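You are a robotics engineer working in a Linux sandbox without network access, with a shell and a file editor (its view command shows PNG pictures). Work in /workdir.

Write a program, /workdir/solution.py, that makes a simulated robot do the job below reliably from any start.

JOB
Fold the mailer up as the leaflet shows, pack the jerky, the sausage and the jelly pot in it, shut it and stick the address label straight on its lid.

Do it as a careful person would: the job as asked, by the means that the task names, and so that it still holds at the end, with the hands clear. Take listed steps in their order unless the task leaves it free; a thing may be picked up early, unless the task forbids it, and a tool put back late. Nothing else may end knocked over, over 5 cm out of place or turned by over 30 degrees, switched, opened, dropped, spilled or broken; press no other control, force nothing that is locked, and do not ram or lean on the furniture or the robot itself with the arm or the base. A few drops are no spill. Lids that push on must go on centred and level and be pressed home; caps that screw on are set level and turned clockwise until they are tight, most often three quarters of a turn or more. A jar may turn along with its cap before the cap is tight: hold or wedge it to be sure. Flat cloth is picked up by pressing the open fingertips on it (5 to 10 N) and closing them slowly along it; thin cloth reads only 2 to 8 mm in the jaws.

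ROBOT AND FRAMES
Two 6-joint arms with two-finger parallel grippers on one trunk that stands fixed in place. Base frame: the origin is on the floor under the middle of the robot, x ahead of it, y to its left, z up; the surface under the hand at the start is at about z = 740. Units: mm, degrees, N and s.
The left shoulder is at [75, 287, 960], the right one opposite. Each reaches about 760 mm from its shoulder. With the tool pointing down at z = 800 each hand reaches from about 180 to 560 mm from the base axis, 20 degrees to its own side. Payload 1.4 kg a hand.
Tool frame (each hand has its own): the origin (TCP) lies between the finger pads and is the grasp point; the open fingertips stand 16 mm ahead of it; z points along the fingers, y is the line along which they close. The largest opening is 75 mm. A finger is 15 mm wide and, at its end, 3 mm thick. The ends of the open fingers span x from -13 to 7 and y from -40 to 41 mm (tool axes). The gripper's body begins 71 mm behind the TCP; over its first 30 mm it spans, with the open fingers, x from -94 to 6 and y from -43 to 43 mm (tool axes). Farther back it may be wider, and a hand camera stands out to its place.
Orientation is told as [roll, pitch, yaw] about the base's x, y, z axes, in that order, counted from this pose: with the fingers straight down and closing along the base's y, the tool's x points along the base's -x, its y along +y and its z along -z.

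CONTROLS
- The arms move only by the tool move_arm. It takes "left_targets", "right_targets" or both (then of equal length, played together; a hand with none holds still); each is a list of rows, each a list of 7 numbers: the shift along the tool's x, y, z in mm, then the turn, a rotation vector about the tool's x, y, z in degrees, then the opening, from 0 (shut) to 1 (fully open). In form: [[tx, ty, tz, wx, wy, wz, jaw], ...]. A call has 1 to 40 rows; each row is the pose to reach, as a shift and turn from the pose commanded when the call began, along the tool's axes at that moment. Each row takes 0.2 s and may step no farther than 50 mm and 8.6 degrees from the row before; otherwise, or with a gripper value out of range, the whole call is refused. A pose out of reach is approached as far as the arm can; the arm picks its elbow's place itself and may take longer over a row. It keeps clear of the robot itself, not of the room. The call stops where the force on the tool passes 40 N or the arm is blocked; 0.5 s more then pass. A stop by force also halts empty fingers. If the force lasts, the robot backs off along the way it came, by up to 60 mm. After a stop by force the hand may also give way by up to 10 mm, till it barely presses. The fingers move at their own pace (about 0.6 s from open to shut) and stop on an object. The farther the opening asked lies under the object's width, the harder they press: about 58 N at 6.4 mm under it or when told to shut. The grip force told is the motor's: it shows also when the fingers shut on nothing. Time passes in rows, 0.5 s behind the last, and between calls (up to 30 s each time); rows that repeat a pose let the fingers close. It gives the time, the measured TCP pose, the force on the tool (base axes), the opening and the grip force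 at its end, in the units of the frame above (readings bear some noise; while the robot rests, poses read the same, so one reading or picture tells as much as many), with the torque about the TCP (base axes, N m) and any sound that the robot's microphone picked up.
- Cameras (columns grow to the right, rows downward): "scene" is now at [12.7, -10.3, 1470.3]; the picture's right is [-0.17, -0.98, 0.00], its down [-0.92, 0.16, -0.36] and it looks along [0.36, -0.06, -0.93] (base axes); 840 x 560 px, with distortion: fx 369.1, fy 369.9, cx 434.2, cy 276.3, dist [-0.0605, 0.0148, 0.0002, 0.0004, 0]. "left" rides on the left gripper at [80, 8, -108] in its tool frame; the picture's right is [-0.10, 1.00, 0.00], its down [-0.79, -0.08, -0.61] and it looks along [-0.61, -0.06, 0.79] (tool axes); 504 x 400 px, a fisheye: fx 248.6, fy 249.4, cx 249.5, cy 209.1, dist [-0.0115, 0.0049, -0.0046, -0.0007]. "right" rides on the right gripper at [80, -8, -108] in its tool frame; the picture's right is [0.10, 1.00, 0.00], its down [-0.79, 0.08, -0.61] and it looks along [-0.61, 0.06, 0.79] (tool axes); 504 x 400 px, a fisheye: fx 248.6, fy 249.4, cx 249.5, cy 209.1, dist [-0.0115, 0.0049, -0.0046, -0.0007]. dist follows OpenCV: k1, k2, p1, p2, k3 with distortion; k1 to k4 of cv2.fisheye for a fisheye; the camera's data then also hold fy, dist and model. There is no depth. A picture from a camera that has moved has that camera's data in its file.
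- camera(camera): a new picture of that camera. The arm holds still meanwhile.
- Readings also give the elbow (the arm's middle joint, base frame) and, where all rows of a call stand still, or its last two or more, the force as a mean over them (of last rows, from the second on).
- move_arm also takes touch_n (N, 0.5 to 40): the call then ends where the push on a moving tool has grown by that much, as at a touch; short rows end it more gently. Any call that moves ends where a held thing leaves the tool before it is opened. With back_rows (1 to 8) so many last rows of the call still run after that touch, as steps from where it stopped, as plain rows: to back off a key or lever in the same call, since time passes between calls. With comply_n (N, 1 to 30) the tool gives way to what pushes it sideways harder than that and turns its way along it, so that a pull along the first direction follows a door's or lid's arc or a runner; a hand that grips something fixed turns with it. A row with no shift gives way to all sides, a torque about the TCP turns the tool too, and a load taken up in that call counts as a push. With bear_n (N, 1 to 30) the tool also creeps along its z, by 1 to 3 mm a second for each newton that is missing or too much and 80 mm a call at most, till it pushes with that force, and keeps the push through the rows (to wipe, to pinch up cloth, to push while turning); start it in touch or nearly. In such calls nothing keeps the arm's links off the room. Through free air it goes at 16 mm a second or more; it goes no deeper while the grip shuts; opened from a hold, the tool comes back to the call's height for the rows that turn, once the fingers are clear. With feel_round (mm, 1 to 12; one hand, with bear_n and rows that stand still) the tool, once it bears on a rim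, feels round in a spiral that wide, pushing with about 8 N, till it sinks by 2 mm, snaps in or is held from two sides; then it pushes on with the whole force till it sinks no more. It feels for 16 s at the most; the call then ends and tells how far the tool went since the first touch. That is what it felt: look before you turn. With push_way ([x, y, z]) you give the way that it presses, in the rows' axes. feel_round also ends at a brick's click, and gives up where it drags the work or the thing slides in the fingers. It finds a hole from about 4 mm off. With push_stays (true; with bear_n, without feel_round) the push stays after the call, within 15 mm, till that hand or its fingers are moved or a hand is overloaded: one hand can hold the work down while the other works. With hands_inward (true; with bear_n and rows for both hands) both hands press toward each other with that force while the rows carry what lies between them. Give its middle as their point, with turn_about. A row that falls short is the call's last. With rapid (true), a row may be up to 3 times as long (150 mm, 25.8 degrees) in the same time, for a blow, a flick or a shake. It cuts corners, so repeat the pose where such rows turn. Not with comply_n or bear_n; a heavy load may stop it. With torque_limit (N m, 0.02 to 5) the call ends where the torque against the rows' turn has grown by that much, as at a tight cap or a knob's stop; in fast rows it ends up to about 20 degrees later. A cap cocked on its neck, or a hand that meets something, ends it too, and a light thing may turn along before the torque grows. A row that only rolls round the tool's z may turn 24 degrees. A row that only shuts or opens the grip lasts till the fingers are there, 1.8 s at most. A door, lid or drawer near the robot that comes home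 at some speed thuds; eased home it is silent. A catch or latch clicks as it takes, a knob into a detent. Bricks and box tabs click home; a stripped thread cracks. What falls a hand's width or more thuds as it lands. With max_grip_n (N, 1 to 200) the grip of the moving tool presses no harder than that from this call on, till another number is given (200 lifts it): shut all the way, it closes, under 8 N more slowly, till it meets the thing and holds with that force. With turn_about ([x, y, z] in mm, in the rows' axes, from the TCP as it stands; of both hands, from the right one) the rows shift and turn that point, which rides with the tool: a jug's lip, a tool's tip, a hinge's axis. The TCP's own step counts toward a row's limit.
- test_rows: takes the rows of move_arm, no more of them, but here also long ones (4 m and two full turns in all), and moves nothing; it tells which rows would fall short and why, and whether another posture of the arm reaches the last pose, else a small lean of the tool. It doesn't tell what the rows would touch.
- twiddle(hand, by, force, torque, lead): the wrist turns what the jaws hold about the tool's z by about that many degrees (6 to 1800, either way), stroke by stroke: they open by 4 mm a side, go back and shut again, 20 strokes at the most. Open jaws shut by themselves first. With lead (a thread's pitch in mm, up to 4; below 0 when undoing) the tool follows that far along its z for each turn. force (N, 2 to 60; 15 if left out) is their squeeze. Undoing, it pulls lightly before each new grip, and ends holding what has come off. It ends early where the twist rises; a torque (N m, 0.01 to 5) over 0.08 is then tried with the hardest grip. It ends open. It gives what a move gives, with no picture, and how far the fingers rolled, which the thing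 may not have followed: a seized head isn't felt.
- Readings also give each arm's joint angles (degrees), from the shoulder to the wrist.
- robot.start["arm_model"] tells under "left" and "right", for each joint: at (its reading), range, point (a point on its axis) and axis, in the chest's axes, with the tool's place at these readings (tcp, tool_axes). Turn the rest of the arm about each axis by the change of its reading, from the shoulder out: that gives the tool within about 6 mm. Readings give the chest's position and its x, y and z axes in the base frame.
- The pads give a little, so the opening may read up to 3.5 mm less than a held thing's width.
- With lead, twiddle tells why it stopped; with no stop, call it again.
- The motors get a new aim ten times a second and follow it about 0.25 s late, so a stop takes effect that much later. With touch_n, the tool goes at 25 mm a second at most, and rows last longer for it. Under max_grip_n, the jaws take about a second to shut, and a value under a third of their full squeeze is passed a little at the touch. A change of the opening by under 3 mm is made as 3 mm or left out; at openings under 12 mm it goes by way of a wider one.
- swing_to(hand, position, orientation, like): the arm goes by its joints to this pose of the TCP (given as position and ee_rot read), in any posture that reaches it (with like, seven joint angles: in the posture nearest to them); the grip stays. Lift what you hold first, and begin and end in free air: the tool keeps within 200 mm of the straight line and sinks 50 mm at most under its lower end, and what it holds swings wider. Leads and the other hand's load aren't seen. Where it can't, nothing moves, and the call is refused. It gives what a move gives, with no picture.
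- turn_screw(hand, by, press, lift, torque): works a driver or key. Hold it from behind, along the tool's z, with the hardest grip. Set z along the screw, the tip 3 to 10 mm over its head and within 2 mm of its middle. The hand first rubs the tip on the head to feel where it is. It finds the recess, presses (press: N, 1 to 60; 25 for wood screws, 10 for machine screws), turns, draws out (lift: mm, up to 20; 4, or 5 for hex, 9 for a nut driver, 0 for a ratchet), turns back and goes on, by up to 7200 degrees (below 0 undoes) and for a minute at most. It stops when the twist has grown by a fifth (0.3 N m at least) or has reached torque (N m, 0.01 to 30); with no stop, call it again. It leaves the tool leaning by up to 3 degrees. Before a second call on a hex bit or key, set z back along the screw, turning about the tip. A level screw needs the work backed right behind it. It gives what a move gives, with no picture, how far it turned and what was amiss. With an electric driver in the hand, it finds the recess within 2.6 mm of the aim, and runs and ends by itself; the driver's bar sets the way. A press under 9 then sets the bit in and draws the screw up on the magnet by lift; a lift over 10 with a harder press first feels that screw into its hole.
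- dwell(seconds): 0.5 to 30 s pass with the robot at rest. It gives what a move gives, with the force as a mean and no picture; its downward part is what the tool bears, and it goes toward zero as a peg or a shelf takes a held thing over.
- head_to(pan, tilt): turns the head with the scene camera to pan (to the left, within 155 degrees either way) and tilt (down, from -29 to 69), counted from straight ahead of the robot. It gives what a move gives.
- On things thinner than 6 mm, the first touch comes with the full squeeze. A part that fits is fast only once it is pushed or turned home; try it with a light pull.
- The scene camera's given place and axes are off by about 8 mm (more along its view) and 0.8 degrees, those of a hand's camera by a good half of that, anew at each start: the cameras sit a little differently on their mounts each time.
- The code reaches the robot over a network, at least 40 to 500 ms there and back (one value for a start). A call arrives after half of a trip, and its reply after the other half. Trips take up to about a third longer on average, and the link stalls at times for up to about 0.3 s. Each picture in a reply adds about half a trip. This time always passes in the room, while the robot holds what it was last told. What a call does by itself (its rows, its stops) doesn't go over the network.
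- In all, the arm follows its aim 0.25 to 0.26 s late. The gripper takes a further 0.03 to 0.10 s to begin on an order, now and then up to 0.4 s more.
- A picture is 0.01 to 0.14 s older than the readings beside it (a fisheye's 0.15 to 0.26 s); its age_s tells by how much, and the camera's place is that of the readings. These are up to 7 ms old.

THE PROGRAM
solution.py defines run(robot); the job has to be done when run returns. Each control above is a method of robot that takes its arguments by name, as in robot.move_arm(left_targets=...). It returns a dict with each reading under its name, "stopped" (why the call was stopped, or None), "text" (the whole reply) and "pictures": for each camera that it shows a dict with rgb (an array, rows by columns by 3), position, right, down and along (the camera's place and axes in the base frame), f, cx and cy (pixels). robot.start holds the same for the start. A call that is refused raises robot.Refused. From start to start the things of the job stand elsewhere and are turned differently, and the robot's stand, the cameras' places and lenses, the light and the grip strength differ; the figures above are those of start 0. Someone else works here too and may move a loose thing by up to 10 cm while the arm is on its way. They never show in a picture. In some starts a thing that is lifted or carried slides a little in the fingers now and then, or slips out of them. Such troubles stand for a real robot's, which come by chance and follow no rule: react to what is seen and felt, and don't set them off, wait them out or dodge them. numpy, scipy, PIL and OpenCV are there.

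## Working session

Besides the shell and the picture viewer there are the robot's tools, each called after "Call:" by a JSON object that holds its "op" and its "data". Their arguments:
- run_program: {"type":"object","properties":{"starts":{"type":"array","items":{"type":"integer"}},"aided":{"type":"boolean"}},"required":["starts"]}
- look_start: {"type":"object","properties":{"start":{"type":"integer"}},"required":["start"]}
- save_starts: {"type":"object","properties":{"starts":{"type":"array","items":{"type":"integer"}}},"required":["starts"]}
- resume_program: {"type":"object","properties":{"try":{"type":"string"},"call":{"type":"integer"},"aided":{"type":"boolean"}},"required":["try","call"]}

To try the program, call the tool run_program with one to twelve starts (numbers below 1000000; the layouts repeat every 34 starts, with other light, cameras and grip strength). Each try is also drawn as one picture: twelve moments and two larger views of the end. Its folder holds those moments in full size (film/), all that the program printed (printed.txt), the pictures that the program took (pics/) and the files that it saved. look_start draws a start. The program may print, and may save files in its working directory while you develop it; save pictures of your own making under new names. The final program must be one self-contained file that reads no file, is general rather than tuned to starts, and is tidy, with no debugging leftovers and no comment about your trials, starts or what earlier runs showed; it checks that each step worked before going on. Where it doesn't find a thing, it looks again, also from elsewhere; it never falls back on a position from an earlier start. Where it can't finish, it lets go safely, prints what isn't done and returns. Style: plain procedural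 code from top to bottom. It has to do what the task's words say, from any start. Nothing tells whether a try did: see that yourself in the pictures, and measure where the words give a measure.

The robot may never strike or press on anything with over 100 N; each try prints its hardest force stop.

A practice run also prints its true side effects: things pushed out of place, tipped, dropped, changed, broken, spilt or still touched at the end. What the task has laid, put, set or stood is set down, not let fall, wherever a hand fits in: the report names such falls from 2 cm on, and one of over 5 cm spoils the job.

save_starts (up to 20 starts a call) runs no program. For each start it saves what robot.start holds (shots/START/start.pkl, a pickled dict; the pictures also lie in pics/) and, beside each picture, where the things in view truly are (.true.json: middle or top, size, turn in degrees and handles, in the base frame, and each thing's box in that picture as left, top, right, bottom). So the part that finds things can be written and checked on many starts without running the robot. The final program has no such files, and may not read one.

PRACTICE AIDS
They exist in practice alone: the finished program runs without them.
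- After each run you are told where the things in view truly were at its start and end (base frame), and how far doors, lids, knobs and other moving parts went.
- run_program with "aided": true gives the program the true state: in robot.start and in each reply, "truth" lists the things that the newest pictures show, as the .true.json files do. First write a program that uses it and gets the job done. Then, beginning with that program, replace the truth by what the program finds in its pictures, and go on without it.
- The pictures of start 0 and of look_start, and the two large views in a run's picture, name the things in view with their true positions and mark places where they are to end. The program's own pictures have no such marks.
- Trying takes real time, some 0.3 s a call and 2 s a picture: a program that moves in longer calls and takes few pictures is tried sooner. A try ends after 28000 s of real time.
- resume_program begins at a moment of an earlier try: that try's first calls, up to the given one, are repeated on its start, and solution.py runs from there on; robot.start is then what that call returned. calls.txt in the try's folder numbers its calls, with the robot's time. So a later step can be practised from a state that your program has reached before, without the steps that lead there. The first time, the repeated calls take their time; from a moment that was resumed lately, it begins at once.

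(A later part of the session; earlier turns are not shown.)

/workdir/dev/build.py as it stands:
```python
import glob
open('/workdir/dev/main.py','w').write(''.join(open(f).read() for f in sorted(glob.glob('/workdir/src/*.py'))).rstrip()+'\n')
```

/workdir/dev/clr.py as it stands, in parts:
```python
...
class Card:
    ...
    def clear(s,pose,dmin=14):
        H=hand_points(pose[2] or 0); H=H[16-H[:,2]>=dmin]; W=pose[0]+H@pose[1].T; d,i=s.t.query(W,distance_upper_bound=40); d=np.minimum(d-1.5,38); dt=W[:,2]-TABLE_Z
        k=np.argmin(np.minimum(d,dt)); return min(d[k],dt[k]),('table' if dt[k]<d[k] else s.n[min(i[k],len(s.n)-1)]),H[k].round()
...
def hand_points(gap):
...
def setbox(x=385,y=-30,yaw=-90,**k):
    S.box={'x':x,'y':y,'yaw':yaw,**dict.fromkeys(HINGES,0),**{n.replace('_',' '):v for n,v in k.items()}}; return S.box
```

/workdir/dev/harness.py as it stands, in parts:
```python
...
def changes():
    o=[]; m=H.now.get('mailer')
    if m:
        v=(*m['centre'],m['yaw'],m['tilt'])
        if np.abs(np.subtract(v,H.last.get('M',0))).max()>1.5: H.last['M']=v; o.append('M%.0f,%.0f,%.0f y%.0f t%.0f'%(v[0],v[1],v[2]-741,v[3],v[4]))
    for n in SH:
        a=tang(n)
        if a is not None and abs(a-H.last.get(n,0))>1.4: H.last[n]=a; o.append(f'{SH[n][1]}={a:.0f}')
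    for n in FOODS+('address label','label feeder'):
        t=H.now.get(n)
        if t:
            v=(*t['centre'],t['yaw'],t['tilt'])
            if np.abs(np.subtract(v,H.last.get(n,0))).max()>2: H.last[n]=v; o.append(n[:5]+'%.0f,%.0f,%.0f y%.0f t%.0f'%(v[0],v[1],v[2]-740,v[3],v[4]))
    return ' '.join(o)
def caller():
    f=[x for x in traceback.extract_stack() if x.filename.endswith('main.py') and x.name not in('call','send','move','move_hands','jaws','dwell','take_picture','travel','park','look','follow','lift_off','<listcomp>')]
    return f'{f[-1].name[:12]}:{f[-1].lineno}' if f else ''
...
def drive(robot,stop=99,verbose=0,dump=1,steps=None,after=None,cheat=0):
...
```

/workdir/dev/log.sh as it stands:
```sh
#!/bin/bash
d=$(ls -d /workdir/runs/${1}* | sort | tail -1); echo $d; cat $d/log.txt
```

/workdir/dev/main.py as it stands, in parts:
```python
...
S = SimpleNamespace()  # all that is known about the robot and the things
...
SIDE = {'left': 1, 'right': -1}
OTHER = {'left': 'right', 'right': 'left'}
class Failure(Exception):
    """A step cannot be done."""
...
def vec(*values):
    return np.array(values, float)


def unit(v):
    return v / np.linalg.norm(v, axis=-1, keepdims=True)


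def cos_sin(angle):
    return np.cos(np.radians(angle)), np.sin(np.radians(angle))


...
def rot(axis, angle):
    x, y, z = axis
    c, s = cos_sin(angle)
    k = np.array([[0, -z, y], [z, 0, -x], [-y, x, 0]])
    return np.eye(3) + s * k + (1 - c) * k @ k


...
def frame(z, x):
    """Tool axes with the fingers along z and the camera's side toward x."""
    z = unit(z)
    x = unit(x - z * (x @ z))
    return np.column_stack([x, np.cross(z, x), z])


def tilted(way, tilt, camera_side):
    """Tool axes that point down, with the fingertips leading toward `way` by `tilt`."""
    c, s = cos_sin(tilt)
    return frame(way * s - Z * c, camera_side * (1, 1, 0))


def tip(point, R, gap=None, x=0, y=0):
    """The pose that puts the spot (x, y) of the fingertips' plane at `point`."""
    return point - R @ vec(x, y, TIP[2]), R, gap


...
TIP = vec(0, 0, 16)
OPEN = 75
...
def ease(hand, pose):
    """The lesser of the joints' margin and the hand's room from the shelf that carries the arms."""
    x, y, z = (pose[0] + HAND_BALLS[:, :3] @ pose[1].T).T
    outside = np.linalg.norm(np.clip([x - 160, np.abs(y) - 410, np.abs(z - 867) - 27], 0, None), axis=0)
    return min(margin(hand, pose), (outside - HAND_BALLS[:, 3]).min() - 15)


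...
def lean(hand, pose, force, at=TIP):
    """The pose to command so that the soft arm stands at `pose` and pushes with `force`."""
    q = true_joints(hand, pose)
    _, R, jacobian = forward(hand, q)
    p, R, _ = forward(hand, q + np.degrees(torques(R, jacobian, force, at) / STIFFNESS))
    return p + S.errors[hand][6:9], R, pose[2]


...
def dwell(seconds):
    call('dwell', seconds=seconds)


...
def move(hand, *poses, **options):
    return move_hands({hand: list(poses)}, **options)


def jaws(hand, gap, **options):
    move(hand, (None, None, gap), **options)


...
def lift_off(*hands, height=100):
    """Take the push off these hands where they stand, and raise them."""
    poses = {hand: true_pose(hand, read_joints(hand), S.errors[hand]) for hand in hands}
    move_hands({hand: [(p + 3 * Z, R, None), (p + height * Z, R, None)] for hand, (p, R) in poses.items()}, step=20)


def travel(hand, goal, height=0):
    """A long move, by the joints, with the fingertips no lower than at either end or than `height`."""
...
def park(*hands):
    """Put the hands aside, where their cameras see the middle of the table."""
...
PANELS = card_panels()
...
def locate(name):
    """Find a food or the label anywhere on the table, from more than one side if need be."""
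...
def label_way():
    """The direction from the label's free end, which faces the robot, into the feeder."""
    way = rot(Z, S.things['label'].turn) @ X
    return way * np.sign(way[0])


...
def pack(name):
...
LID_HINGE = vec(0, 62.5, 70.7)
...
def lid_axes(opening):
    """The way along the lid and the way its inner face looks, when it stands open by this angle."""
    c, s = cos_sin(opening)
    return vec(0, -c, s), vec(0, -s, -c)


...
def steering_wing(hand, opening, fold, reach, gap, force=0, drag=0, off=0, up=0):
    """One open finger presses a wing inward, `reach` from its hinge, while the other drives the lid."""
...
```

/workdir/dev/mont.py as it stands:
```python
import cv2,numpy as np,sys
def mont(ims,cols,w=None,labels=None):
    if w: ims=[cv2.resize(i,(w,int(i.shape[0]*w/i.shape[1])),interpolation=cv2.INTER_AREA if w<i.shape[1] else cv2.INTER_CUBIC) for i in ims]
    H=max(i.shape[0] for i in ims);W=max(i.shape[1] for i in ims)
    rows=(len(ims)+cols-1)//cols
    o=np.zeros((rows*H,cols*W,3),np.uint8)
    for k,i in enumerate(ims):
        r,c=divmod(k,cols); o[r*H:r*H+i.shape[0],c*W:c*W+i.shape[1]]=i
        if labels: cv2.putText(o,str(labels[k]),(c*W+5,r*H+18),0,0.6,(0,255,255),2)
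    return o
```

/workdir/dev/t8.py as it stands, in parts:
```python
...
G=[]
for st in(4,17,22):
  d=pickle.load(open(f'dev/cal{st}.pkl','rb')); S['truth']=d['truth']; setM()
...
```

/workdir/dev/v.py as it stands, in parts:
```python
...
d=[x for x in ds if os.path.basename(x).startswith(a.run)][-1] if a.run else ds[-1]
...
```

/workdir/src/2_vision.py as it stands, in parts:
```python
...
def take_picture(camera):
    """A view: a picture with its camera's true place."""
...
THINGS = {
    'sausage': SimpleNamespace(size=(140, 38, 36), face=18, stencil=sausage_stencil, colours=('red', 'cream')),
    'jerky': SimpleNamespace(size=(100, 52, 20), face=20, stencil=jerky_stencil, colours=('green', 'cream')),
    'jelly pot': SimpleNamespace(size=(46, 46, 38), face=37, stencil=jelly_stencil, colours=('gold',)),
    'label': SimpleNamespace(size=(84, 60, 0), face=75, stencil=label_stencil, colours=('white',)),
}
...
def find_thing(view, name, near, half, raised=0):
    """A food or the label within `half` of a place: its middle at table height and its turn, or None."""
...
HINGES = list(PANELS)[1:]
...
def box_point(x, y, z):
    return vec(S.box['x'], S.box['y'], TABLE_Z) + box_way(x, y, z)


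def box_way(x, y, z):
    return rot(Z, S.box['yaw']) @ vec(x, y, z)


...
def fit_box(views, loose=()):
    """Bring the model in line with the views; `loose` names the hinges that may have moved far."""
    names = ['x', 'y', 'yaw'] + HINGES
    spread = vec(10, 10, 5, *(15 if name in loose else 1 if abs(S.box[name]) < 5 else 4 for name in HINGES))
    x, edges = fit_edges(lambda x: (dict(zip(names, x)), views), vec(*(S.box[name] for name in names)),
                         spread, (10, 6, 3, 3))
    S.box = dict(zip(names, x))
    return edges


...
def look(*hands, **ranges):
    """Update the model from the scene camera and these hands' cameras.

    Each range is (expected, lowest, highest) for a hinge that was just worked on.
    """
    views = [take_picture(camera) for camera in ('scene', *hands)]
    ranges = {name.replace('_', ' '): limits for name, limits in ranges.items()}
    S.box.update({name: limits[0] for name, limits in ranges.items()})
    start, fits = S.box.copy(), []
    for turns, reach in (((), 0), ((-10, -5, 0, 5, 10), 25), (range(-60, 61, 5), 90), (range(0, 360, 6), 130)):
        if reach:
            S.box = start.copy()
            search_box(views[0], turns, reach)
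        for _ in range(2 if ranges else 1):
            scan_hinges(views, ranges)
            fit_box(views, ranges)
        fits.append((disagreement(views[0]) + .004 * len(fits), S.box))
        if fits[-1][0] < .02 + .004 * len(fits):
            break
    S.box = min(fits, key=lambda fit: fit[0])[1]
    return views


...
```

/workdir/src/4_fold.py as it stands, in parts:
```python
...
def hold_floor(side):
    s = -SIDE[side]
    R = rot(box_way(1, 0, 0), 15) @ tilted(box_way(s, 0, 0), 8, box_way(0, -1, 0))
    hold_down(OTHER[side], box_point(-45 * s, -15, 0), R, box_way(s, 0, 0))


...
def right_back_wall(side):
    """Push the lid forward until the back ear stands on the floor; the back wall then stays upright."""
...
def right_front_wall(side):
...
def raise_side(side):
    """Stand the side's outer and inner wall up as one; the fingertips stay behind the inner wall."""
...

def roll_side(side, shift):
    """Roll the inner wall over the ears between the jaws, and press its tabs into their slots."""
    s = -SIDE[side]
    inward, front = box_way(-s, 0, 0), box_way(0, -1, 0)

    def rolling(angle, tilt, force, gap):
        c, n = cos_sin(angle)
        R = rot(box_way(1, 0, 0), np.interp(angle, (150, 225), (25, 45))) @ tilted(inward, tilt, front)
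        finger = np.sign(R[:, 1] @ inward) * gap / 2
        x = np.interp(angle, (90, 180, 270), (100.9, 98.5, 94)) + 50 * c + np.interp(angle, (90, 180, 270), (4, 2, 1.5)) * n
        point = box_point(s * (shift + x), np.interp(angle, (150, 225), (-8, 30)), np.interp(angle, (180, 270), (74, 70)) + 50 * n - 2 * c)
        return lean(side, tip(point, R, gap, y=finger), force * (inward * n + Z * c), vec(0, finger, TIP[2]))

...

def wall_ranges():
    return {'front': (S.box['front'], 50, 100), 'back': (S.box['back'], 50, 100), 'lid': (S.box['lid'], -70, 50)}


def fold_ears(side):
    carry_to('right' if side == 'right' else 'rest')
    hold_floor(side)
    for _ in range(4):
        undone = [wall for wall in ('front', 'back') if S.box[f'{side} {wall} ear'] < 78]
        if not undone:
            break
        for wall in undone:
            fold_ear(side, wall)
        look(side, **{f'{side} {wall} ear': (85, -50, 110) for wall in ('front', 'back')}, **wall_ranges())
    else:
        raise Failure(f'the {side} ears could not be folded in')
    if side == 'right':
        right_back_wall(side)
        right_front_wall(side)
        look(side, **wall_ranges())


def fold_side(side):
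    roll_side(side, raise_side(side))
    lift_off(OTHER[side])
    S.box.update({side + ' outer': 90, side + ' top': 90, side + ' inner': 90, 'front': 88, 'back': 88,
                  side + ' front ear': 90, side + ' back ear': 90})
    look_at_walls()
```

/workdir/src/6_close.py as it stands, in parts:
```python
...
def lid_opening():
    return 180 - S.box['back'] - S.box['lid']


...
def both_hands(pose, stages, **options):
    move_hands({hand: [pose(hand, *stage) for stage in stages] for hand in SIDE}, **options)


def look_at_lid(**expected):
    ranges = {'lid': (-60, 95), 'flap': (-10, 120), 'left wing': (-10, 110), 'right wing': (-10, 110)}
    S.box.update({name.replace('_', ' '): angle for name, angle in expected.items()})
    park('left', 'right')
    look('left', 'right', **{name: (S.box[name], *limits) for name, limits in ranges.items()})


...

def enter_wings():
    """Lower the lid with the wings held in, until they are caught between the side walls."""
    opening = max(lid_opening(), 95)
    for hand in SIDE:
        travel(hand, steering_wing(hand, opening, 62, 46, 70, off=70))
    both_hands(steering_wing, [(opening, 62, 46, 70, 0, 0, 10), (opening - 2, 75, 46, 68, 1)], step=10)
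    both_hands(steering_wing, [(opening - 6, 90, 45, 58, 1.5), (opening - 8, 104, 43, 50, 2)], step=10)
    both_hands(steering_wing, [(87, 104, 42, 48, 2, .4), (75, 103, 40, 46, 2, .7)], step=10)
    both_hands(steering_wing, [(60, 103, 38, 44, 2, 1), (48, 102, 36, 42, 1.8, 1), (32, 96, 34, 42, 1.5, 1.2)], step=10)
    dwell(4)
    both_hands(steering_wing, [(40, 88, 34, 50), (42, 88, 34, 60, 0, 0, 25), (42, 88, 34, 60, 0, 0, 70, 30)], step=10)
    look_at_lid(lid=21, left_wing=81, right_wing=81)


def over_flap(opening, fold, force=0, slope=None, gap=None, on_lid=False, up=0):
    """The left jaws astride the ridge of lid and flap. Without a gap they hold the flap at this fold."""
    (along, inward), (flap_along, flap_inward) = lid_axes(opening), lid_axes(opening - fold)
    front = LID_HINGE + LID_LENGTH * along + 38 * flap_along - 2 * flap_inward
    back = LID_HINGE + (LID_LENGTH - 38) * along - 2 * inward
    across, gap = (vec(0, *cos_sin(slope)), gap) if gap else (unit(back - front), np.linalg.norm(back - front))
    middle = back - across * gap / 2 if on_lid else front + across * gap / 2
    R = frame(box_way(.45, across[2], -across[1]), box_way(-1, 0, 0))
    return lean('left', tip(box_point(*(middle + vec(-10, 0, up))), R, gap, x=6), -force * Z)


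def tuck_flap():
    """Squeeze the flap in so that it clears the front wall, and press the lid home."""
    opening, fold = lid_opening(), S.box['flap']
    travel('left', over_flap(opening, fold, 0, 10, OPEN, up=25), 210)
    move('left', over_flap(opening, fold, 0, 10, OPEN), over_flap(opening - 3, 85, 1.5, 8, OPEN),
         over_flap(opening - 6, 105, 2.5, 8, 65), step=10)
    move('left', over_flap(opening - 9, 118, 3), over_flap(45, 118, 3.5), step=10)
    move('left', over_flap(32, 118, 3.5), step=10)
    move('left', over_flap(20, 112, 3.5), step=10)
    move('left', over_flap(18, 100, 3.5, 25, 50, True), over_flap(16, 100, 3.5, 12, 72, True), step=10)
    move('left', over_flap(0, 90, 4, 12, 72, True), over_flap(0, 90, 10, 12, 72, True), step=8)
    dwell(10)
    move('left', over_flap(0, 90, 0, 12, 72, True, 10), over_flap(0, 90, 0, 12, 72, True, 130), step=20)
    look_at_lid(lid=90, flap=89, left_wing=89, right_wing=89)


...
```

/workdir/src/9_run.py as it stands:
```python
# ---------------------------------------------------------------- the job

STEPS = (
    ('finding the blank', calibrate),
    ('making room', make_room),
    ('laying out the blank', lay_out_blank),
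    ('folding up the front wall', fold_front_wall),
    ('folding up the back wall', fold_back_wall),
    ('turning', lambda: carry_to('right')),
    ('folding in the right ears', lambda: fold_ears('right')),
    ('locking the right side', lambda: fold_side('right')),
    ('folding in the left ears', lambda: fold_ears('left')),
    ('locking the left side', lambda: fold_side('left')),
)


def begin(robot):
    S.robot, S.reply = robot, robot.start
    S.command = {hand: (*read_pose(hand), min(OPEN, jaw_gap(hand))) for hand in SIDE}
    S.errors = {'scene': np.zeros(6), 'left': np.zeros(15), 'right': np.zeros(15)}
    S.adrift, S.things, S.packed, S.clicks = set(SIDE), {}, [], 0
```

```bash
cd /workdir; cat > src/7_label.py <<'E'
# ---------------------------------------------------------------- the label

LABEL_SPOT = vec(25, 0, 69)  # on the lid, beside the print
LABEL_REACH = 68  # of the held label beyond the fingertips
LABELLING_X = 460


def push_mailer_away():
    """The hand that lays the label needs room between the mailer and the robot."""
    for _ in range(4):
        lack = LABELLING_X - S.box['x']
        if lack < 15:
            return
        R = tilted(box_way(0, 1, 0), 8, box_way(-1, 0, 0))

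        def at(y, z, force=0):
            return lean('left', tip(box_point(0, y, z), R, 0), box_way(0, force, 0))

        travel('left', at(-90, 110))
        move('left', at(-90, 25), at(-68, 25, 2), at(min(lack, 45) - 68, 25, 2.5), step=12)
        move('left', at(-80, 30), at(-80, 110), step=20)
        S.box['x'], S.box['y'], _ = box_point(0, min(lack, 45), 0)
        park('left')
        look('left')


def label_grip(way, point, tilt, swing, camera, gap):
    """The right hand's lower fingertip at `point`. The plane between the jaws dips toward `way`; the hand swings in it."""
    R = tilted(way, tilt, camera * np.cross(Z, way))
    upward = np.sign(R[2, 1])
    return tip(point, rot(upward * R[:, 1], swing) @ R, gap, y=-upward * gap / 2)


def taking_poses(grip, shift=0):
    """Under the label's free end, up with it between the jaws, and off its backing."""
    way = label_way()
    end = S.things['label'].place + THINGS['label'].face * Z - 42 * way + shift
    return [label_grip(way, end + ahead * way + height * Z, *grip, gap) for ahead, height, gap in (
        (-15, 50, 45), (-12, -12, 45), (13, -20, 45), (13, -10, 45), (11, -2, 45), (13, 6, 45),
        (13, 6, 0), (18, 20, 0), (26, 40, 0), (30, 65, 0), (30, 95, 0))]


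def laying_poses(grip, aside=0, reach=LABEL_REACH):
    """The label's far end onto the lid, the rest after it, and the fingers out from under it."""
    (c, s), far = cos_sin(50), 42
    return [label_grip(box_way(0, 1, 0), box_point(*(LABEL_SPOT + (aside, far - back, height))), tilt, *grip[1:], gap)
            for back, height, tilt, gap in (
                (reach * s, reach * c + 40, 50, 0), (reach * s, reach * c + 12, 50, 0), (reach * s, reach * c, 50, 0),
                (reach * .88, 30, 55, 0), (reach * .95, 16, 58, 0), (reach * .98, 7, 60, 0),
                (reach * .98, 7, 60, 16), (92, 7, 60, 16), (100, 70, 45, 16))]


def best_grip(shift=0):
    """The ease, in taking and laying, of the best tilt, swing and camera's side for the label; and those."""
    options = []
    for grip in ((tilt, swing, camera) for tilt in (45, 40, 35) for swing in range(-45, 46, 15) for camera in (1, -1)):
        room = min(12, *(ease('right', pose) for pose in taking_poses(grip, shift) + laying_poses(grip)))
        options.append((3 * room + grip[0] - .3 * abs(grip[1]), room, grip))
    return max(options)[1:]


def take_label():
    """Gives the grip with which the label is held."""
    for _ in range(4):
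        before = locate('label').place
        _, grip = best_grip()
        travel('right', taking_poses(grip)[0])
        seen = find_thing(take_picture('right'), 'label', before, 60)
        if not seen or np.linalg.norm(seen.place - before) > 15:
            park('right')
            continue
        S.things['label'] = seen
        poses = taking_poses(grip)
        move('right', *poses[1:3], step=10)
        move('right', *poses[3:6], step=4)
        move('right', poses[6], poses[6], poses[6], step=10)
        move('right', *poses[7:], step=5)
        return grip
    raise Failure('the label could not be taken')


def press_label(y, gap):
    R = tilted(unit(box_way(1, -.3, 0)), 35, box_way(-1, 0, 0))
    point = box_point(*(LABEL_SPOT + y * Y))
    return [tip(point + 10 * Z, R, gap), lean('left', tip(point, R, gap), -6 * Z)]


def stick_label():
    push_mailer_away()
    grip = take_label()
    poses = laying_poses(grip)
    travel('right', poses[0], 160)
    look('left')
    take_picture('right')
    move('right', poses[1], step=10)
    move('right', *poses[2:6], step=4)
    over, down = press_label(15, 0)
    travel('left', (over[0] + 50 * Z, *over[1:]))
    move('left', over, down, step=10)
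    move('right', poses[6], poses[6], step=4)
    move('right', poses[7], step=3)
    move('right', poses[8], step=15)
    move('left', over, step=10)
    park('right')
    for y in (33, 0, -17, -33):
        over, down = press_label(y, 0)
        move('left', over, down, down, over, step=10)
    lift_off('left', height=70)
    park('left')
    look('left', 'right')


E
python - <<'E'
s=open('/workdir/src/4_fold.py').read()
a=s.index("def roll_side"); b=s.index("def wall_ranges")
s=s[:a]+'''def rolling(side, shift, angle, tilt, force, gap):
    """The inner of the open fingers on the inner wall, which has come over by this angle in all."""
    s, (c, n) = -SIDE[side], cos_sin(angle)
    inward = box_way(-s, 0, 0)
    R = rot(box_way(1, 0, 0), np.interp(angle, (150, 225), (25, 45))) @ tilted(inward, tilt, box_way(0, -1, 0))
    finger = np.sign(R[:, 1] @ inward) * gap / 2
    x = np.interp(angle, (90, 180, 270), (100.9, 98.5, 94)) + 50 * c + np.interp(angle, (90, 180, 270), (4, 2, 1.5)) * n
    z = np.interp(angle, (180, 270), (74, 70)) + 50 * n - 2 * c
    point = box_point(s * (shift + x), np.interp(angle, (150, 225), (-8, 30)), z)
    return lean(side, tip(point, R, gap, y=finger), force * (inward * n + Z * c), vec(0, finger, TIP[2]))


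def roll_over(side, shift):
    """Bend the inner wall over the ears with one finger, while the other keeps the outer wall up."""
    move(side, *(rolling(side, shift, 90, 45, 2.5, gap) for gap in range(0, 76, 15)), step=10)
    move(side, *(rolling(side, shift, *stage) for stage in (
        (105, 42, 4, 75), (120, 36, 4, 75), (135, 28, 4, 75), (150, 18, 4, 75), (165, 8, 4, 75), (185, 0, 4, 72))), step=10)


def regain_side(side):
    """Get the jaws back astride a side that has sprung open."""
    s = -SIDE[side]

    def at(x, z, tilt, gap, force=0):
        R = rot(box_way(1, 0, 0), 25) @ tilted(box_way(-s, 0, 0), tilt, box_way(0, -1, 0))
        finger = np.sign(R[:, 1] @ box_way(s, 0, 0)) * gap / 2
        return lean(side, tip(box_point(s * x, 0, z), R, gap, y=finger), box_way(-s * force, 0, 0))

    travel(side, at(185, 110, 45, OPEN))
    move(side, at(185, 35, 45, OPEN), at(140, 35, 45, OPEN, 1), at(104, 45, 45, OPEN, 3), at(104, 55, 20, 62, 3), step=12)


def astride(side, shift, height, gap, down=0, outward=0):
    """Both fingers down along the double wall, with the crook of the hand on its top."""
    s = -SIDE[side]
    point = box_point(s * (shift + 97.5 + max(gap - 10, 0) / 2 * (outward > 0)), 35, height)
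    pose = tip(point, rot(box_way(1, 0, 0), 45) @ frame(-Z, box_way(0, -1, 0)), gap)
    return lean(side, lean(side, pose, -down * Z, vec(8, 0, -65)), box_way(s * outward, 0, 0))


def lock_side(side, shift):
    """Squeeze the walls together and press the tabs into their slots."""
    move(side, *(rolling(side, shift, angle, 0, force, gap) for angle, force, gap in (
        (200, 3, 62), (212, 3, 52), (225, 2, 44), (240, 1, 34), (250, 1, 28))), step=6)
    move(side, astride(side, shift, 18, 28, 5), step=5)
    for _ in range(3):
        jaws(side, 0)
        move(side, astride(side, shift, 18, 0, 15, 5), step=6)
        move(side, astride(side, shift, 18, 20, 15, 5))
        move(side, astride(side, shift, 18, 20, 20, 4), step=8)
        if S.clicks >= 2:
            break
        move(side, astride(side, shift, 18, 20, 5), step=8)
    move(side, astride(side, shift, 25, 35), step=8)
    move(side, astride(side, shift, 115, 35), step=20)


'''+s[b:]
a=s.index("def fold_side")
s=s[:a]+'''def fold_side(side):
    """Roll a side over its ears until its tabs are heard to click in and it is seen to stand."""
    shift = raise_side(side)
    roll_over(side, shift)
    for _ in range(4):
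        S.clicks = 0
        lock_side(side, shift)
        lift_off(OTHER[side])
        park('left', 'right')
        locked = {side + ' ' + part: 90 for part in ('outer', 'top', 'inner', 'front ear', 'back ear')}
        S.box.update(locked, front=88, back=88)
        look('left', 'right', lid=(S.box['lid'], -70, 50), **{side + '_outer': (90, 20, 95)})
        if S.clicks and S.box[side + ' outer'] > 75:
            S.fixed.update(locked, front=88, back=88)
            return S.box.update(S.fixed)
        look('left', 'right', **wall_ranges(), **{side + '_outer': (50, 20, 95), side + '_top': (40, 10, 100), side + '_inner': (70, 30, 120)})
        hold_floor(side)
        right_walls(side)
        regain_side(side)
        shift = 0
    raise Failure(f'the {side} side could not be locked')


'''
s=s.replace('''    if side == 'right':
        right_back_wall(side)
        right_front_wall(side)
        look(side, **wall_ranges())
''','''    right_walls(side)
''')
s=s.replace('''def fold_ears(side):''','''def right_walls(side):
    """The ears of a wall that leans outward stand too high for a side to roll over them."""
    if 'back' not in S.fixed:
        right_back_wall(side)
        right_front_wall(side)
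        look(side, **wall_ranges())


def fold_ears(side):''')
open('/workdir/src/4_fold.py','w').write(s)
s=open('/workdir/src/2_vision.py').read()
s=s.replace("""    spread = vec(10, 10, 5, *(15 if name in loose else 1 if abs(S.box[name]) < 5 else 4 for name in HINGES))
""","""    spread = vec(10, 10, 5, *(.1 if name in S.fixed else 15 if name in loose else 1 if abs(S.box[name]) < 5 else 4
                              for name in HINGES))
""")
s=s.replace("""    ranges = {name.replace('_', ' '): limits for name, limits in ranges.items()}
""","""    ranges = {name.replace('_', ' '): limits for name, limits in ranges.items() if name.replace('_', ' ') not in S.fixed}
""")
open('/workdir/src/2_vision.py','w').write(s)
s=open('/workdir/src/9_run.py').read()
s=s.replace("""    ('locking the left side', lambda: fold_side('left')),
""","""    ('locking the left side', lambda: fold_side('left')),
    ('packing the sausage', lambda: pack('sausage')),
    ('packing the jerky', lambda: pack('jerky')),
    ('packing the jelly pot', lambda: pack('jelly pot')),
    ('folding in the wings of the lid', crease_wings),
    ('folding in the tuck flap', crease_flap),
    ('shutting the lid', shut_lid),
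    ('sticking the label on', stick_label),
""")
s=s.replace("S.adrift, S.things, S.packed, S.clicks = set(SIDE), {}, [], 0","S.adrift, S.things, S.packed, S.fixed, S.clicks = set(SIDE), {}, [], {}, 0")
open('/workdir/src/9_run.py','w').write(s)
E
python dev/build.py; cat > solution.py <<'E'
import sys; sys.path.insert(0,'/workdir/dev')
from harness import *
def fix(): S.fixed.update({'right '+p:90 for p in('outer','top','inner','front ear','back ear')},front=88,back=88); S.box.update(S.fixed); fold_ears('left')
def run(robot):
    st=list(main.STEPS); st[8]=('fix',fix); drive(robot,steps=st)
E
```

```text
(no output)
```

Call:
{"op": "resume_program", "data": {"try": "081_start4", "call": 387, "aided": true}}

```text
start 4: the program ran to its end; ended at 1295 s after 279 calls; force stops 2, the hardest at 40 N; side effects: none; picture: runs/082_start4/film.png
truly, at the start (base frame, mm): mailer middle [367.0, 103.0, 741.0], turned -165.0 degrees; jerky middle [301.0, 339.0, 750.0], turned 35.0 degrees; mailer inside top [368.0, 99.0, 743.0], turned -165.0 degrees; sausage middle [457.0, 437.0, 758.0], turned 39.0 degrees; jelly pot middle [333.0, 439.0, 759.0], turned 72.0 degrees; address label middle [386.0, -324.0, 815.0], turned -109.0 degrees; label feeder middle [425.0, -337.0, 777.0], turned -109.0 degrees; mailer front wall middle [343.0, 195.0, 741.0], turned to 0.0 degrees (shut 90.0, open 0.0); mailer left front ear middle [465.0, 226.0, 741.0], turned to -0.0 degrees (shut 90.0, open 0.0); mailer right front ear middle [223.0, 163.0, 741.0], turned to -0.0 degrees (shut 90.0, open 0.0); mailer tuck flap middle [438.0, -169.0, 741.0], turned to -0.0 degrees (shut 90.0, open 0.0); mailer right lid wing middle [304.0, -111.0, 741.0],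 turned to 0.0 degrees (shut 90.0, open 0.0); mailer left outer wall middle [499.0, 137.0, 741.0], turned to 0.0 degrees (shut 90.0, open 0.0); mailer right outer wall middle [236.0, 69.0, 741.0], turned to -0.0 degrees (shut 90.0, open 0.0); mailer left wall top middle [535.0, 146.0, 741.0], turned to 0.0 degrees (shut 90.0, open 0.0); mailer right wall top middle [200.0, 59.0, 741.0], turned to -0.0 degrees (shut 90.0, open 0.0)
truly, at the end (base frame, mm): mailer middle [223.0, -40.0, 741.0], turned -90.0 degrees; jerky middle [214.0, -38.0, 753.0], turned -90.0 degrees; jelly pot middle [216.0, -42.0, 782.0], turned 21.0 degrees; address label middle [386.0, -324.0, 815.0], turned -109.0 degrees; label feeder middle [425.0, -337.0, 777.0], turned -109.0 degrees; mailer right lid wing middle [242.0, -141.0, 861.0], turned to 65.4 degrees (shut 90.0, open 0.0); mailer right wall top middle [223.0, -138.0, 810.0], turned to 93.8 degrees (shut 90.0, open 0.0); mailer right outer wall middle [223.0, -141.0, 776.0], turned to 89.6 degrees (shut 90.0, open 0.0); mailer right inner wall middle [223.0, -134.0, 776.0], turned to 85.6 degrees (shut 90.0, open 0.0); mailer left lid wing middle [241.0, 57.0, 860.0], turned to 72.0 degrees (shut 90.0, open 0.0); mailer lid middle [265.0, -40.0, 868.0], turned to 17.1 degrees (shut 90.0, open 0.0); mailer tuck flap middle [215.0, -40.0, 928.0], turned to 64.8 degrees (shut 90.0, open 0.0); mailer left wall top middle [223.0, 57.0, 810.0], turned to 90.6 degrees (shut 90.0, open 0.0); mailer left outer wall middle [223.0, 61.0, 776.0], turned to 89.6 degrees (shut 90.0, open 0.0); mailer back wall middle [284.0, -40.0, 776.0], turned to 91.0 degrees (shut 90.0, open 0.0); mailer left inner wall middle [223.0, 53.0, 776.0], turned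 to 88.9 degrees (shut 90.0, open 0.0)
truly, parts that move: mailer front wall turns from 90 (shut) to 0 (open) degrees: 0 at the start, 0 to 92.2 on the way, 90.1 at the end; mailer left front ear turns from 90 (shut) to 0 (open) degrees: -0 at the start, -6.2 to 150.7 on the way, 89.5 at the end; mailer right front ear turns from 90 (shut) to 0 (open) degrees: -0 at the start, -6.2 to 147.8 on the way, 89.5 at the end; mailer tuck flap turns from 90 (shut) to 0 (open) degrees: -0 at the start, -1.1 to 113.2 on the way, 64.8 at the end; mailer right lid wing turns from 90 (shut) to 0 (open) degrees: 0 at the start, 0 to 117.5 on the way, 65.4 at the end; mailer left outer wall turns from 90 (shut) to 0 (open) degrees: 0 at the start, 0 to 90.3 on the way, 89.6 at the end; mailer right outer wall turns from 90 (shut) to 0 (open) degrees: -0 at the start, -0 to 90.4 on the way, 89.6 at the end; mailer left wall top turns from 90 (shut) to 0 (open) degrees: 0 at the start, 0 to 99.5 on the way, 90.6 at the end
checkpoint 2.7 8 387
8@387 9@441 10@496 11@515 12@531 13@547 14@566 15@580 FAILURE the lid could not be shut real 717s
```

```bash
cd /workdir; dev/log.sh 082 | grep -v "fold_ear:"
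```

```text
/workdir/runs/082_start4
== 8 fix call 387 t686 real 0
  390 carry_to:1325 M383,128,1 y-88 t0 F=89 l[ 1 -63 38]g2
  391 carry_to:1326 M382,-9,1 y-89 t0 lid=-23 l[139 -68 40]g2
  398 LOOK look_at_wall:1244 d0.000 1.1s err 2.4,-3.0,-0.1 lfe=-3/-6
  441 LOOK fold_ears:1498 d0.000 0.7s err 3.3,-3.2,-0.2 lid=-28/-23 lfe=85/90 lbe=85/87
== 9 locking the left side call 441 t782 real 109
  460 hook:1218 lo=5 lt=3 li=3 l[-242  -6  21]g0
  461 hook:1219 lo=0 lt=1 li=1 l[-254  -9  21]g0
  473 hook:1224 lo=6 lt=4 li=4 l[-240  -9  22]g0
  474 hook:1225 lo=13 lt=10 li=9 l[-230  -9  51]g0
  475 raise_side:1411 lo=86 lt=7 li=6 l[-102 -11 118]g0
  477 seen lbe=89
  477 LOOK raise_side:1413 d0.000 0.6s err 2.5,-3.3,-0.2 lid=-29/-23 lfe=85/90 lbe=85/89 lo=84/86 lt=7/6 li=8/6
  478 roll_over:1434 lo=90 l[-119  1 105]g75
  479 roll_over:1435 lt=98 li=14 l[-88 -7 60]g72
  480 lock_side:1462 li=60 l[-89 31 28]g28
  481 lock_side:1464 li=63 l[-89 33 22]g27
  482 lock_side:1466 M387,-16,2 y-88 t1 lt=76 li=104 l[-90 35 25]g9 STOP stopped in row 1 (right hand): the force on the tool passed its limit at 40 N (the readings are from afte
  483 lock_side:1466 M387,-16,0 y-88 t0 r[ 48 -16  4]g0
  485 lock_side:1468 lt=86 li=93 l[-93 30 18]g19 heard:click, click
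  486 lock_side:1469 lt=90 li=90 l[-92 30 16]g19
  487 lock_side:1473 B=89 l[-91 33 22]g35
  490 fold_side:1512 lid=-28 l[-393 -49 207]g35
  496 LOOK fold_side:1515 d0.000 0.6s err 2.9,-1.9,-0.6 
== 10 packing the sausage call 496 t865 real 225
  498 find sausage left 0.74 err [ 8. -2.] -1
  502 pick:969 sausa451,516,55 y-7 t1 l[-530  82  48]g36
  503 put_in:1552 sausa315,171,132 y-87 t1 l[-189 -63 126]g36
  504 put_in:1555 sausa391,-17,60 y-88 t1 l[ 2 7 55]g36
  505 put_in:1558 sausa391,-14,21 y-88 t0 l[ 0 7 16]g36
  508 push_sausage:1542 M392,-16,0 y-88 t0 sausa433,-13,21 y-88 t0 l[ 2 29 22]g0
  515 LOOK pack:1582 d0.000 0.1s err 2.6,-1.2,-0.9 
== 11 packing the jerky call 515 t900 real 261
  517 find jerky left 0.74 err [ 6. -1.] 0
  521 pick:969 jerky236,465,57 y80 t0 l[-483 -143  54]g52
  522 put_in:1552 jerky323,177,130 y-88 t1 l[-192 -62 127]g52
  523 put_in:1555 jerky378,-15,58 y-89 t2 l[ 2 -12 57]g52
  524 put_in:1558 jerky379,-14,16 y-89 t2 l[ 1 -11 14]g52
  525 put_in:1560 M392,-17,0 y-90 t0 jerky379,-14,13 y-90 t0 l[ 1 -11 14]g61
  531 LOOK pack:1582 d0.001 0.1s err 1.3,-1.7,-0.8 
== 12 packing the jelly pot call 531 t932 real 292
  533 find jelly pot left 0.96 err [6. 0.] -0
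  537 pick:969 jelly310,566,62 y72 t1 l[-583 -85  57]g46
  538 put_in:1552 jelly329,171,131 y22 t1 l[-188 -60 125]g46
  539 put_in:1555 jelly374,-18,87 y22 t1 l[ 1 -12 83]g46
  540 put_in:1558 jelly377,-18,42 y22 t1 l[ 1 -10 39]g46
  547 LOOK pack:1582 d0.001 0.1s err 1.5,-1.7,-0.8 
== 13 folding in the wings of the lid call 547 t959 real 315
  551 crease_wings:1636 M390,-17,0 y-90 t0 B=90 lid=-17 lw=1 l[-128  82 143]g9 r[127 77 140]g9
  552 crease_wings:1638 lid=-12 l[-127  78 144]g2 r[127 74 141]g2
  553 crease_wings:1639 M395,-18,1 y-89 t0 lw=86 rw=88 sausa436,-16,21 y-89 t0 jerky383,-16,13 y-89 t0 jelly381,-19,42 y22 t0 l[-90 42 154]g2 r[ 92 44 148]g2
  554 crease_wings:1642 lw=115 rw=68 l[-71 47 153]g2 r[105 50 147]g2
  556 crease_wings:1642 M396,-17,1 y-91 t0 lw=67 rw=117 l[-103  48 153]g2 r[ 74 47 147]g2
  558 both_hands:1605 M398,-18,1 y-90 t0 lw=64 rw=66 sausa439,-16,21 y-90 t0 jelly384,-19,42 y22 t0 l[-105  49 152]g2 r[108 50 148]g2
  559 crease_wings:1645 lid=-22 l[-106  45 148]g40 r[106 47 147]g40
  566 LOOK look_at_lid:1612 d0.001 1.2s err 1.3,-2.7,0.0 lid=-17/-22
== 14 folding in the tuck flap call 566 t996 real 381
  569 crease_flap:1667 lid=-16 tf=14 jerky386,-16,13 y-90 t0 l[-15 103 225]g9
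  570 crease_flap:1668 M401,-19,0 y-90 t0 lid=-18 tf=29 l[-14 99 223]g2
  571 crease_flap:1669 M408,-21,0 y-90 t0 B=89 lid=-28 tf=113 sausa447,-19,21 y-90 t0 jerky393,-18,13 y-90 t0 jelly391,-21,42 y22 t0 l[-14 95 179]g2
  573 crease_flap:1671 lid=-25 tf=68 l[-13 99 208]g2
  574 crease_flap:1672 tf=66 l[-15 96 203]g40
  580 LOOK look_at_lid:1612 d0.020 1.1s err 2.2,-2.1,0.4 lid=-22/-25 tf=65/66
== 15 shutting the lid call 580 t1025 real 417
  583 both_hands:1605 lw=76 rw=75 l[-97 81 147]g67 r[ 98 81 149]g67
  584 both_hands:1605 lid=-17 lw=97 rw=105 l[-82 73 145]g50 r[ 79 70 146]g50
  585 both_hands:1605 lid=6 lw=102 l[-78 35 135]g48 r[ 77 32 134]g48
  586 both_hands:1605 M405,-22,0 y-89 t0 lid=44 sausa444,-20,21 y-89 t0 jerky390,-20,13 y-89 t0 l[-80  0 103]g42 r[ 81  0 102]g42
  588 both_hands:1605 lid=17 lw=64 rw=65 jelly388,-23,42 y23 t0 l[-160  6 138]g60 r[159  8 141]g60
  589 look_at_lid:1611 B=91 l[-403 -77 208]g60
  593 LOOK look_at_lid:1612 d0.000 1.1s err 1.1,-2.4,-0.3 B=88/91 lid=21/17 tf=51/65 lw=63/64 rw=65/65
  597 both_hands:1605 M390,-18,1 y-87 t0 lw=66 rw=74 sausa429,-15,21 y-88 t0 jerky376,-16,13 y-87 t0 jelly376,-19,42 y24 t0 l[-78 52 139]g50 r[ 83 51 137]g50
  598 both_hands:1605 M374,-10,0 y-83 t0 rw=72 sausa414,-5,21 y-83 t0 jerky361,-10,13 y-83 t0 jelly361,-13,42 y29 t0 l[-75 33 136]g47 r[ 78 31 133]g47
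  599 both_hands:1605 M344,-12,0 y-72 t0 sausa382,1,21 y-72 t0 jerky332,-15,13 y-72 t0 jelly332,-18,42 y40 t0 l[-83  4 103]g44 r[ 84 -10 92]g44
  600 enter_wings:1699 lw=64 
  601 both_hands:1605 M341,-12,0 y-70 t0 rw=68 sausa379,1,21 y-71 t0 jerky329,-16,13 y-71 t0 l[-159  8 138]g60 r[159  9 139]g60
  606 LOOK look_at_lid:1612 d0.000 2.4s err 2.7,-2.8,-0.6 B=88/91 lid=22/17 tf=61/65 lw=63/64 rw=68/68
  610 both_hands:1605 M328,-23,0 y-71 t0 lw=66 sausa366,-9,21 y-71 t0 jerky318,-25,13 y-71 t0 jelly319,-28,42 y40 t0 l[-80 51 140]g50 r[ 74 49 141]g50
  611 both_hands:1605 M314,-28,0 y-73 t0 sausa352,-15,21 y-73 t0 jerky304,-29,13 y-73 t0 jelly305,-32,42 y38 t0 l[-72 38 143]g47 r[ 74 33 136]g46
  612 both_hands:1605 M310,-28,0 y-75 t0 sausa349,-16,21 y-75 t0 jerky300,-29,13 y-75 t0 jelly302,-32,42 y37 t0 l[-72 38 142]g47 r[ 74 29 135]g46 left hand out of reach, approached as far as the arm can:row 1 (row 1: joint 6 at its end (1 is at the shoulder); short by 8.0 mm and 2.0 degrees)
  613 enter_wings:1699 lw=64 rw=66 
  614 both_hands:1605 M302,-30,0 y-77 t0 sausa341,-20,21 y-77 t0 jerky292,-30,13 y-78 t0 jelly293,-33,42 y34 t0 l[-75 33 139]g43 r[ 79 18 125]g43 left hand out of reach, approached as far as the arm can:row 2 (row 2: joint 6 at its end (1 is at the shoulder); short by 10.0 mm and 3.0 degrees)
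  615 look_at_lid:1611 M298,-31,0 y-76 t0 sausa338,-20,21 y-76 t0 jerky289,-32,13 y-76 t0 jelly290,-35,42 y35 t0 l[-377 117 208]g60
  617 look_at_lid:1611 M293,-34,0 y-79 t0 sausa333,-26,21 y-79 t0 jerky284,-34,13 y-80 t0 jelly285,-37,42 y32 t0 r[ 340 -136 210]g60
  621 LOOK look_at_lid:1612 d0.002 2.4s err 3.3,-2.4,-0.7 B=88/91 lid=23/18 tf=59/65 lw=63/63 rw=64/65
  625 both_hands:1605 M278,-48,0 y-81 t0 sausa318,-41,21 y-81 t0 jerky268,-47,13 y-82 t0 jelly270,-50,42 y30 t0 l[-74 51 143]g50 r[ 75 46 142]g50
  626 both_hands:1605 M263,-51,0 y-81 t0 sausa303,-44,21 y-81 t0 jerky254,-50,13 y-81 t0 jelly255,-53,42 y30 t0 l[-75 35 139]g47 r[ 75 34 137]g47
  627 both_hands:1605 M224,-56,0 y-90 t0 lw=62 rw=64 sausa265,-55,21 y-90 t0 jerky215,-54,13 y-90 t0 jelly217,-57,42 y21 t0 l[-82  1 106]g41 r[83 -1 99]g41 left hand out of reach, approached as far as the arm can:row 8 (row 8: joint 6 at its end (1 is at the shoulder); short by 10.0 mm and 2.0 degrees)
  636 LOOK look_at_lid:1612 d0.001 2.5s err 2.6,-1.9,-0.3 lid=23/17 tf=57/65 lw=62/63 rw=64/64
  640 both_hands:1605 lid=19 lw=111 l[-84 47 138]g50 r[ 85 63 140]g50
  641 both_hands:1605 lid=21 rt=95 ri=86 l[-81 33 133]g47 r[ 86 59 138]g46
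  642 both_hands:1605 M223,-54,1 y-90 t0 lw=123 l[-75 27 125]g42 r[ 87 52 136]g42 right hand out of reach, approached as far as the arm can:row 8 (row 8: the arm would meet the robot's body; short by 4.0 mm and 1.0 degrees)
  643 enter_wings:1699 rw=62 
  644 both_hands:1605  l[-75 27 125]g42 r[ 87 52 136]g42 left hand out of reach, approached as far as the arm can:row 1 (row 1: the arm would meet the robot's body; short by 3.0 mm and 1.0 degrees) right hand out of reach, approached as far as the arm can:row 1 (row 1: the arm would meet the robot's body; short by 10.0 mm and 3.0 degrees)
  645 look_at_lid:1611 lw=81 l[-432 113 202]g60
  647 look_at_lid:1611 M223,-43,1 y-90 t0 lid=18 lw=72 rw=65 jerky214,-40,13 y-91 t0 jelly216,-44,42 y21 t0 r[310 80 158]g60
  651 LOOK look_at_lid:1612 d0.005 1.2s err 1.8,-2.1,-0.2 lid=23/18 tf=56/65 lw=70/72 rw=65/65 rt=90/95 ri=90/85
  655 both_hands:1605 lid=26 lw=115 rw=83 l[-85 44 135]g50 r[ 88 50 135]g50
  656 both_hands:1605 M223,-41,0 y-90 t0 lid=22 lw=112 rw=98 l[-81 33 132]g47 r[ 83 30 130]g47
  657 both_hands:1605 lid=43 lw=110 rw=99 l[-79  2 108]g41 r[ 82  1 106]g41 left hand out of reach, approached as far as the arm can:row 8 (row 8: the arm would meet the robot's body; short by 3.0 mm and 1.0 degrees) right hand out of reach, approached as far as the arm can:row 8 (row 8: the arm would meet the robot's body; short by 5.0 mm and 1.0 degrees)
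  659 both_hands:1605 lid=17 lw=72 rw=65 l[-163  2 134]g60 r[161  1 134]g60
  666 LOOK look_at_lid:1612 d0.003 1.1s err 1.9,-2.7,-0.1 lid=22/17 tf=51/65 lw=71/72 rw=64/65 rt=90/94 ri=90/86
FAILURE the lid could not be shut
```

```bash
cd /workdir/dev; cat > t23.py <<'E'
from clr import *
L={f'{s} {p}':90 for s in SIDE for p in('outer','top','inner','front ear','back ear')}
def box(op,w=89): setbox(front=89,back=90,lid=90-op,flap=65,left_wing=w,right_wing=w); S.box.update(L); return S.box
for st in[(48,102,36,42),(32,96,34,42),(25,90,26,34),(18,90,22,28),(12,90,18,24),(8,90,16,22),(8,90,16,16),(15,90,16,16),(15,90,12,12)]:
    P=steering_wing('right',*st); H=hand_points(P[2]); W=(P[0]+H@P[1].T-box_point(0,0,0))@rot(Z,S.box['yaw']) if hasattr(S,'box') else None
    up=np.sign(P[1][:,1]@box_way(*lid_axes(st[0])[1])); back=W[(H[:,1]*up<0)&(np.abs(W[:,0])<91)]; d=back-LID_HINGE
    op=np.degrees(np.arctan2(d[:,2],-d[:,1])).min() if len(d) else -1
    box(op); C=Card(S.box,[n for n in PANELS if n in('lid','right wing','flap')])
    print(st,f'lid at {op:.0f} n{len(d)} xmin {back[:,0].min() if len(d) else 0:.0f} ease {ease("right",P):.0f}',C.clear(P,0))
E
sed -i 's/^for st in/box(60)\nfor st in/' t23.py; python t23.py; python v.py 082 -i 591,592,593 -w 560 --crop 330,130,620,380
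```

```text
(48, 102, 36, 42) lid at 51 n78 xmin 51 ease 35 (np.float64(28.916515726751648), np.str_('right inner'), array([ -6., -22.,  16.]))
(32, 96, 34, 42) lid at 36 n59 xmin 55 ease 33 (np.float64(9.464890176204008), np.str_('right top'), array([ -6., -22.,  16.]))
(25, 90, 26, 34) lid at 28 n31 xmin 59 ease 32 (np.float64(6.313474520618377), np.str_('right top'), array([ -6., -18.,  16.]))
(18, 90, 22, 28) lid at 19 n27 xmin 60 ease 31 (np.float64(-0.25734856837818976), np.str_('right top'), array([ -6., -16.,  16.]))
(12, 90, 18, 24) lid at 12 n21 xmin 61 ease 31 (np.float64(-0.9496683199624102), np.str_('right outer'), array([ -6., -12.,  16.]))
(8, 90, 16, 22) lid at 8 n21 xmin 61 ease 30 (np.float64(-0.39615943283237254), np.str_('right inner'), array([  7., -16.,  12.]))
(8, 90, 16, 16) lid at 4 n16 xmin 62 ease 30 (np.float64(-0.5958635157889558), np.str_('right inner'), array([  7., -12.,  12.]))
(15, 90, 16, 16) lid at 12 n16 xmin 62 ease 30 (np.float64(0.8983790784939809), np.str_('right outer'), array([ -6., -10.,  16.]))
(15, 90, 12, 12) lid at 13 n13 xmin 62 ease 30 (np.float64(4.631985551464831), np.str_('right top'), array([-6., -8., 16.]))
/workdir/runs/082_start4 436r 445s 446l 447r 490s 491l 527s 528l 545s 546l 547r 549l 565s 566l 568l 581s 582l 584l 597s 598l 615s 616l 617r 629s 630l 631r 642s 643l 644r 655s 656l 657r 670s 671l 672r 685s 686l 687r 700s 701l 702r 715s 716l 717rTraceback (most recent call last):
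  File "/workdir/dev/v.py", line 19, in <module>
    cv2.imwrite(f'/workdir/dev/{a.o}.png',mont(ims,min(a.k,len(ims)),a.w,[os.path.basename(f)[:-4] for f in fs]))
                                          ~~~~^^^^^^^^^^^^^^^^^^^^^^^^^^^^^^^^^^^^^^^^^^^^^^^^^^^^^^^^^^^^^^^^^^
  File "/workdir/dev/mont.py", line 4, in mont
    H=max(i.shape[0] for i in ims);W=max(i.shape[1] for i in ims)
ValueError: max() iterable argument is empty
```

View /workdir/dev/a.png

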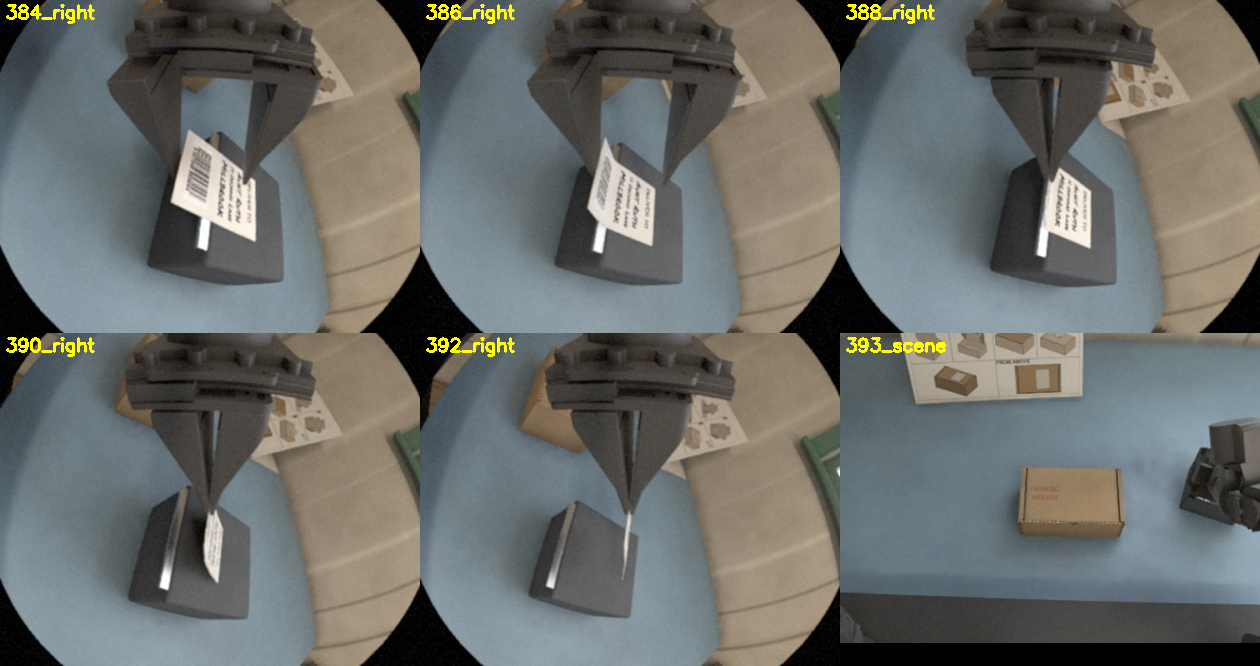

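```bash
cd /workdir; python - <<'E'
s=open('/workdir/src/6_close.py').read()
a=s.index("def enter_wings"); b=s.index("def over_flap")
s=s[:a]+'''def enter_wings():
    """Lower the lid with the wings held in, so far that they stay caught between the side walls."""
    opening = max(lid_opening(), 78)
    for hand in SIDE:
        travel(hand, steering_wing(hand, opening, 62, 46, 70, off=70))
    both_hands(steering_wing, [(opening, 62, 46, 70, 0, 0, 10), (opening - 2, 75, 46, 68, 1),
                               (opening - 6, 90, 45, 58, 1.5), (opening - 8, 104, 43, 50, 2)], step=10)
    both_hands(steering_wing, [stage for stage in (
        (90, 104, 42, 48, 2, .4), (75, 103, 40, 46, 2, .7), (60, 103, 38, 44, 2, 1), (48, 102, 36, 42, 1.8, 1),
        (32, 96, 34, 42, 1.5, 1.2)) if stage[0] < opening - 8], step=10)
    both_hands(steering_wing, [(24, 91, 24, 28, .5, 1.8), (16, 90, 18, 18, 0, 2.2)], step=8)
    dwell(4)
    both_hands(steering_wing, [(30, 88, 26, 40), (42, 88, 34, 60, 0, 0, 25), (42, 88, 34, 60, 0, 0, 70, 30)], step=10)
    look_at_lid(lid=30, left_wing=85, right_wing=85)


'''+s[b:]
s=s.replace("over_flap(opening - 9, 118, 3), over_flap(45, 118, 3.5)","over_flap(max(45, opening - 9), 118, 3), over_flap(45, 118, 3.5)")
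open('/workdir/src/6_close.py','w').write(s)
E
python dev/build.py; cat > solution.py <<'E'
import sys; sys.path.insert(0,'/workdir/dev')
from harness import *
def run(robot): drive(robot)
E
python - <<'E'
s=open('/workdir/dev/harness.py').read()
s=s.replace("""        if t:
            v=(*t['centre'],t['yaw'],t['tilt'])
""","""        if t and n not in getattr(S,'packed',()):
            v=(*t['centre'],t['yaw'],t['tilt'])
""").replace("'lift_off',","'lift_off','both_hands',")
open('/workdir/dev/harness.py','w').write(s)
E
```

```text
(no output)
```

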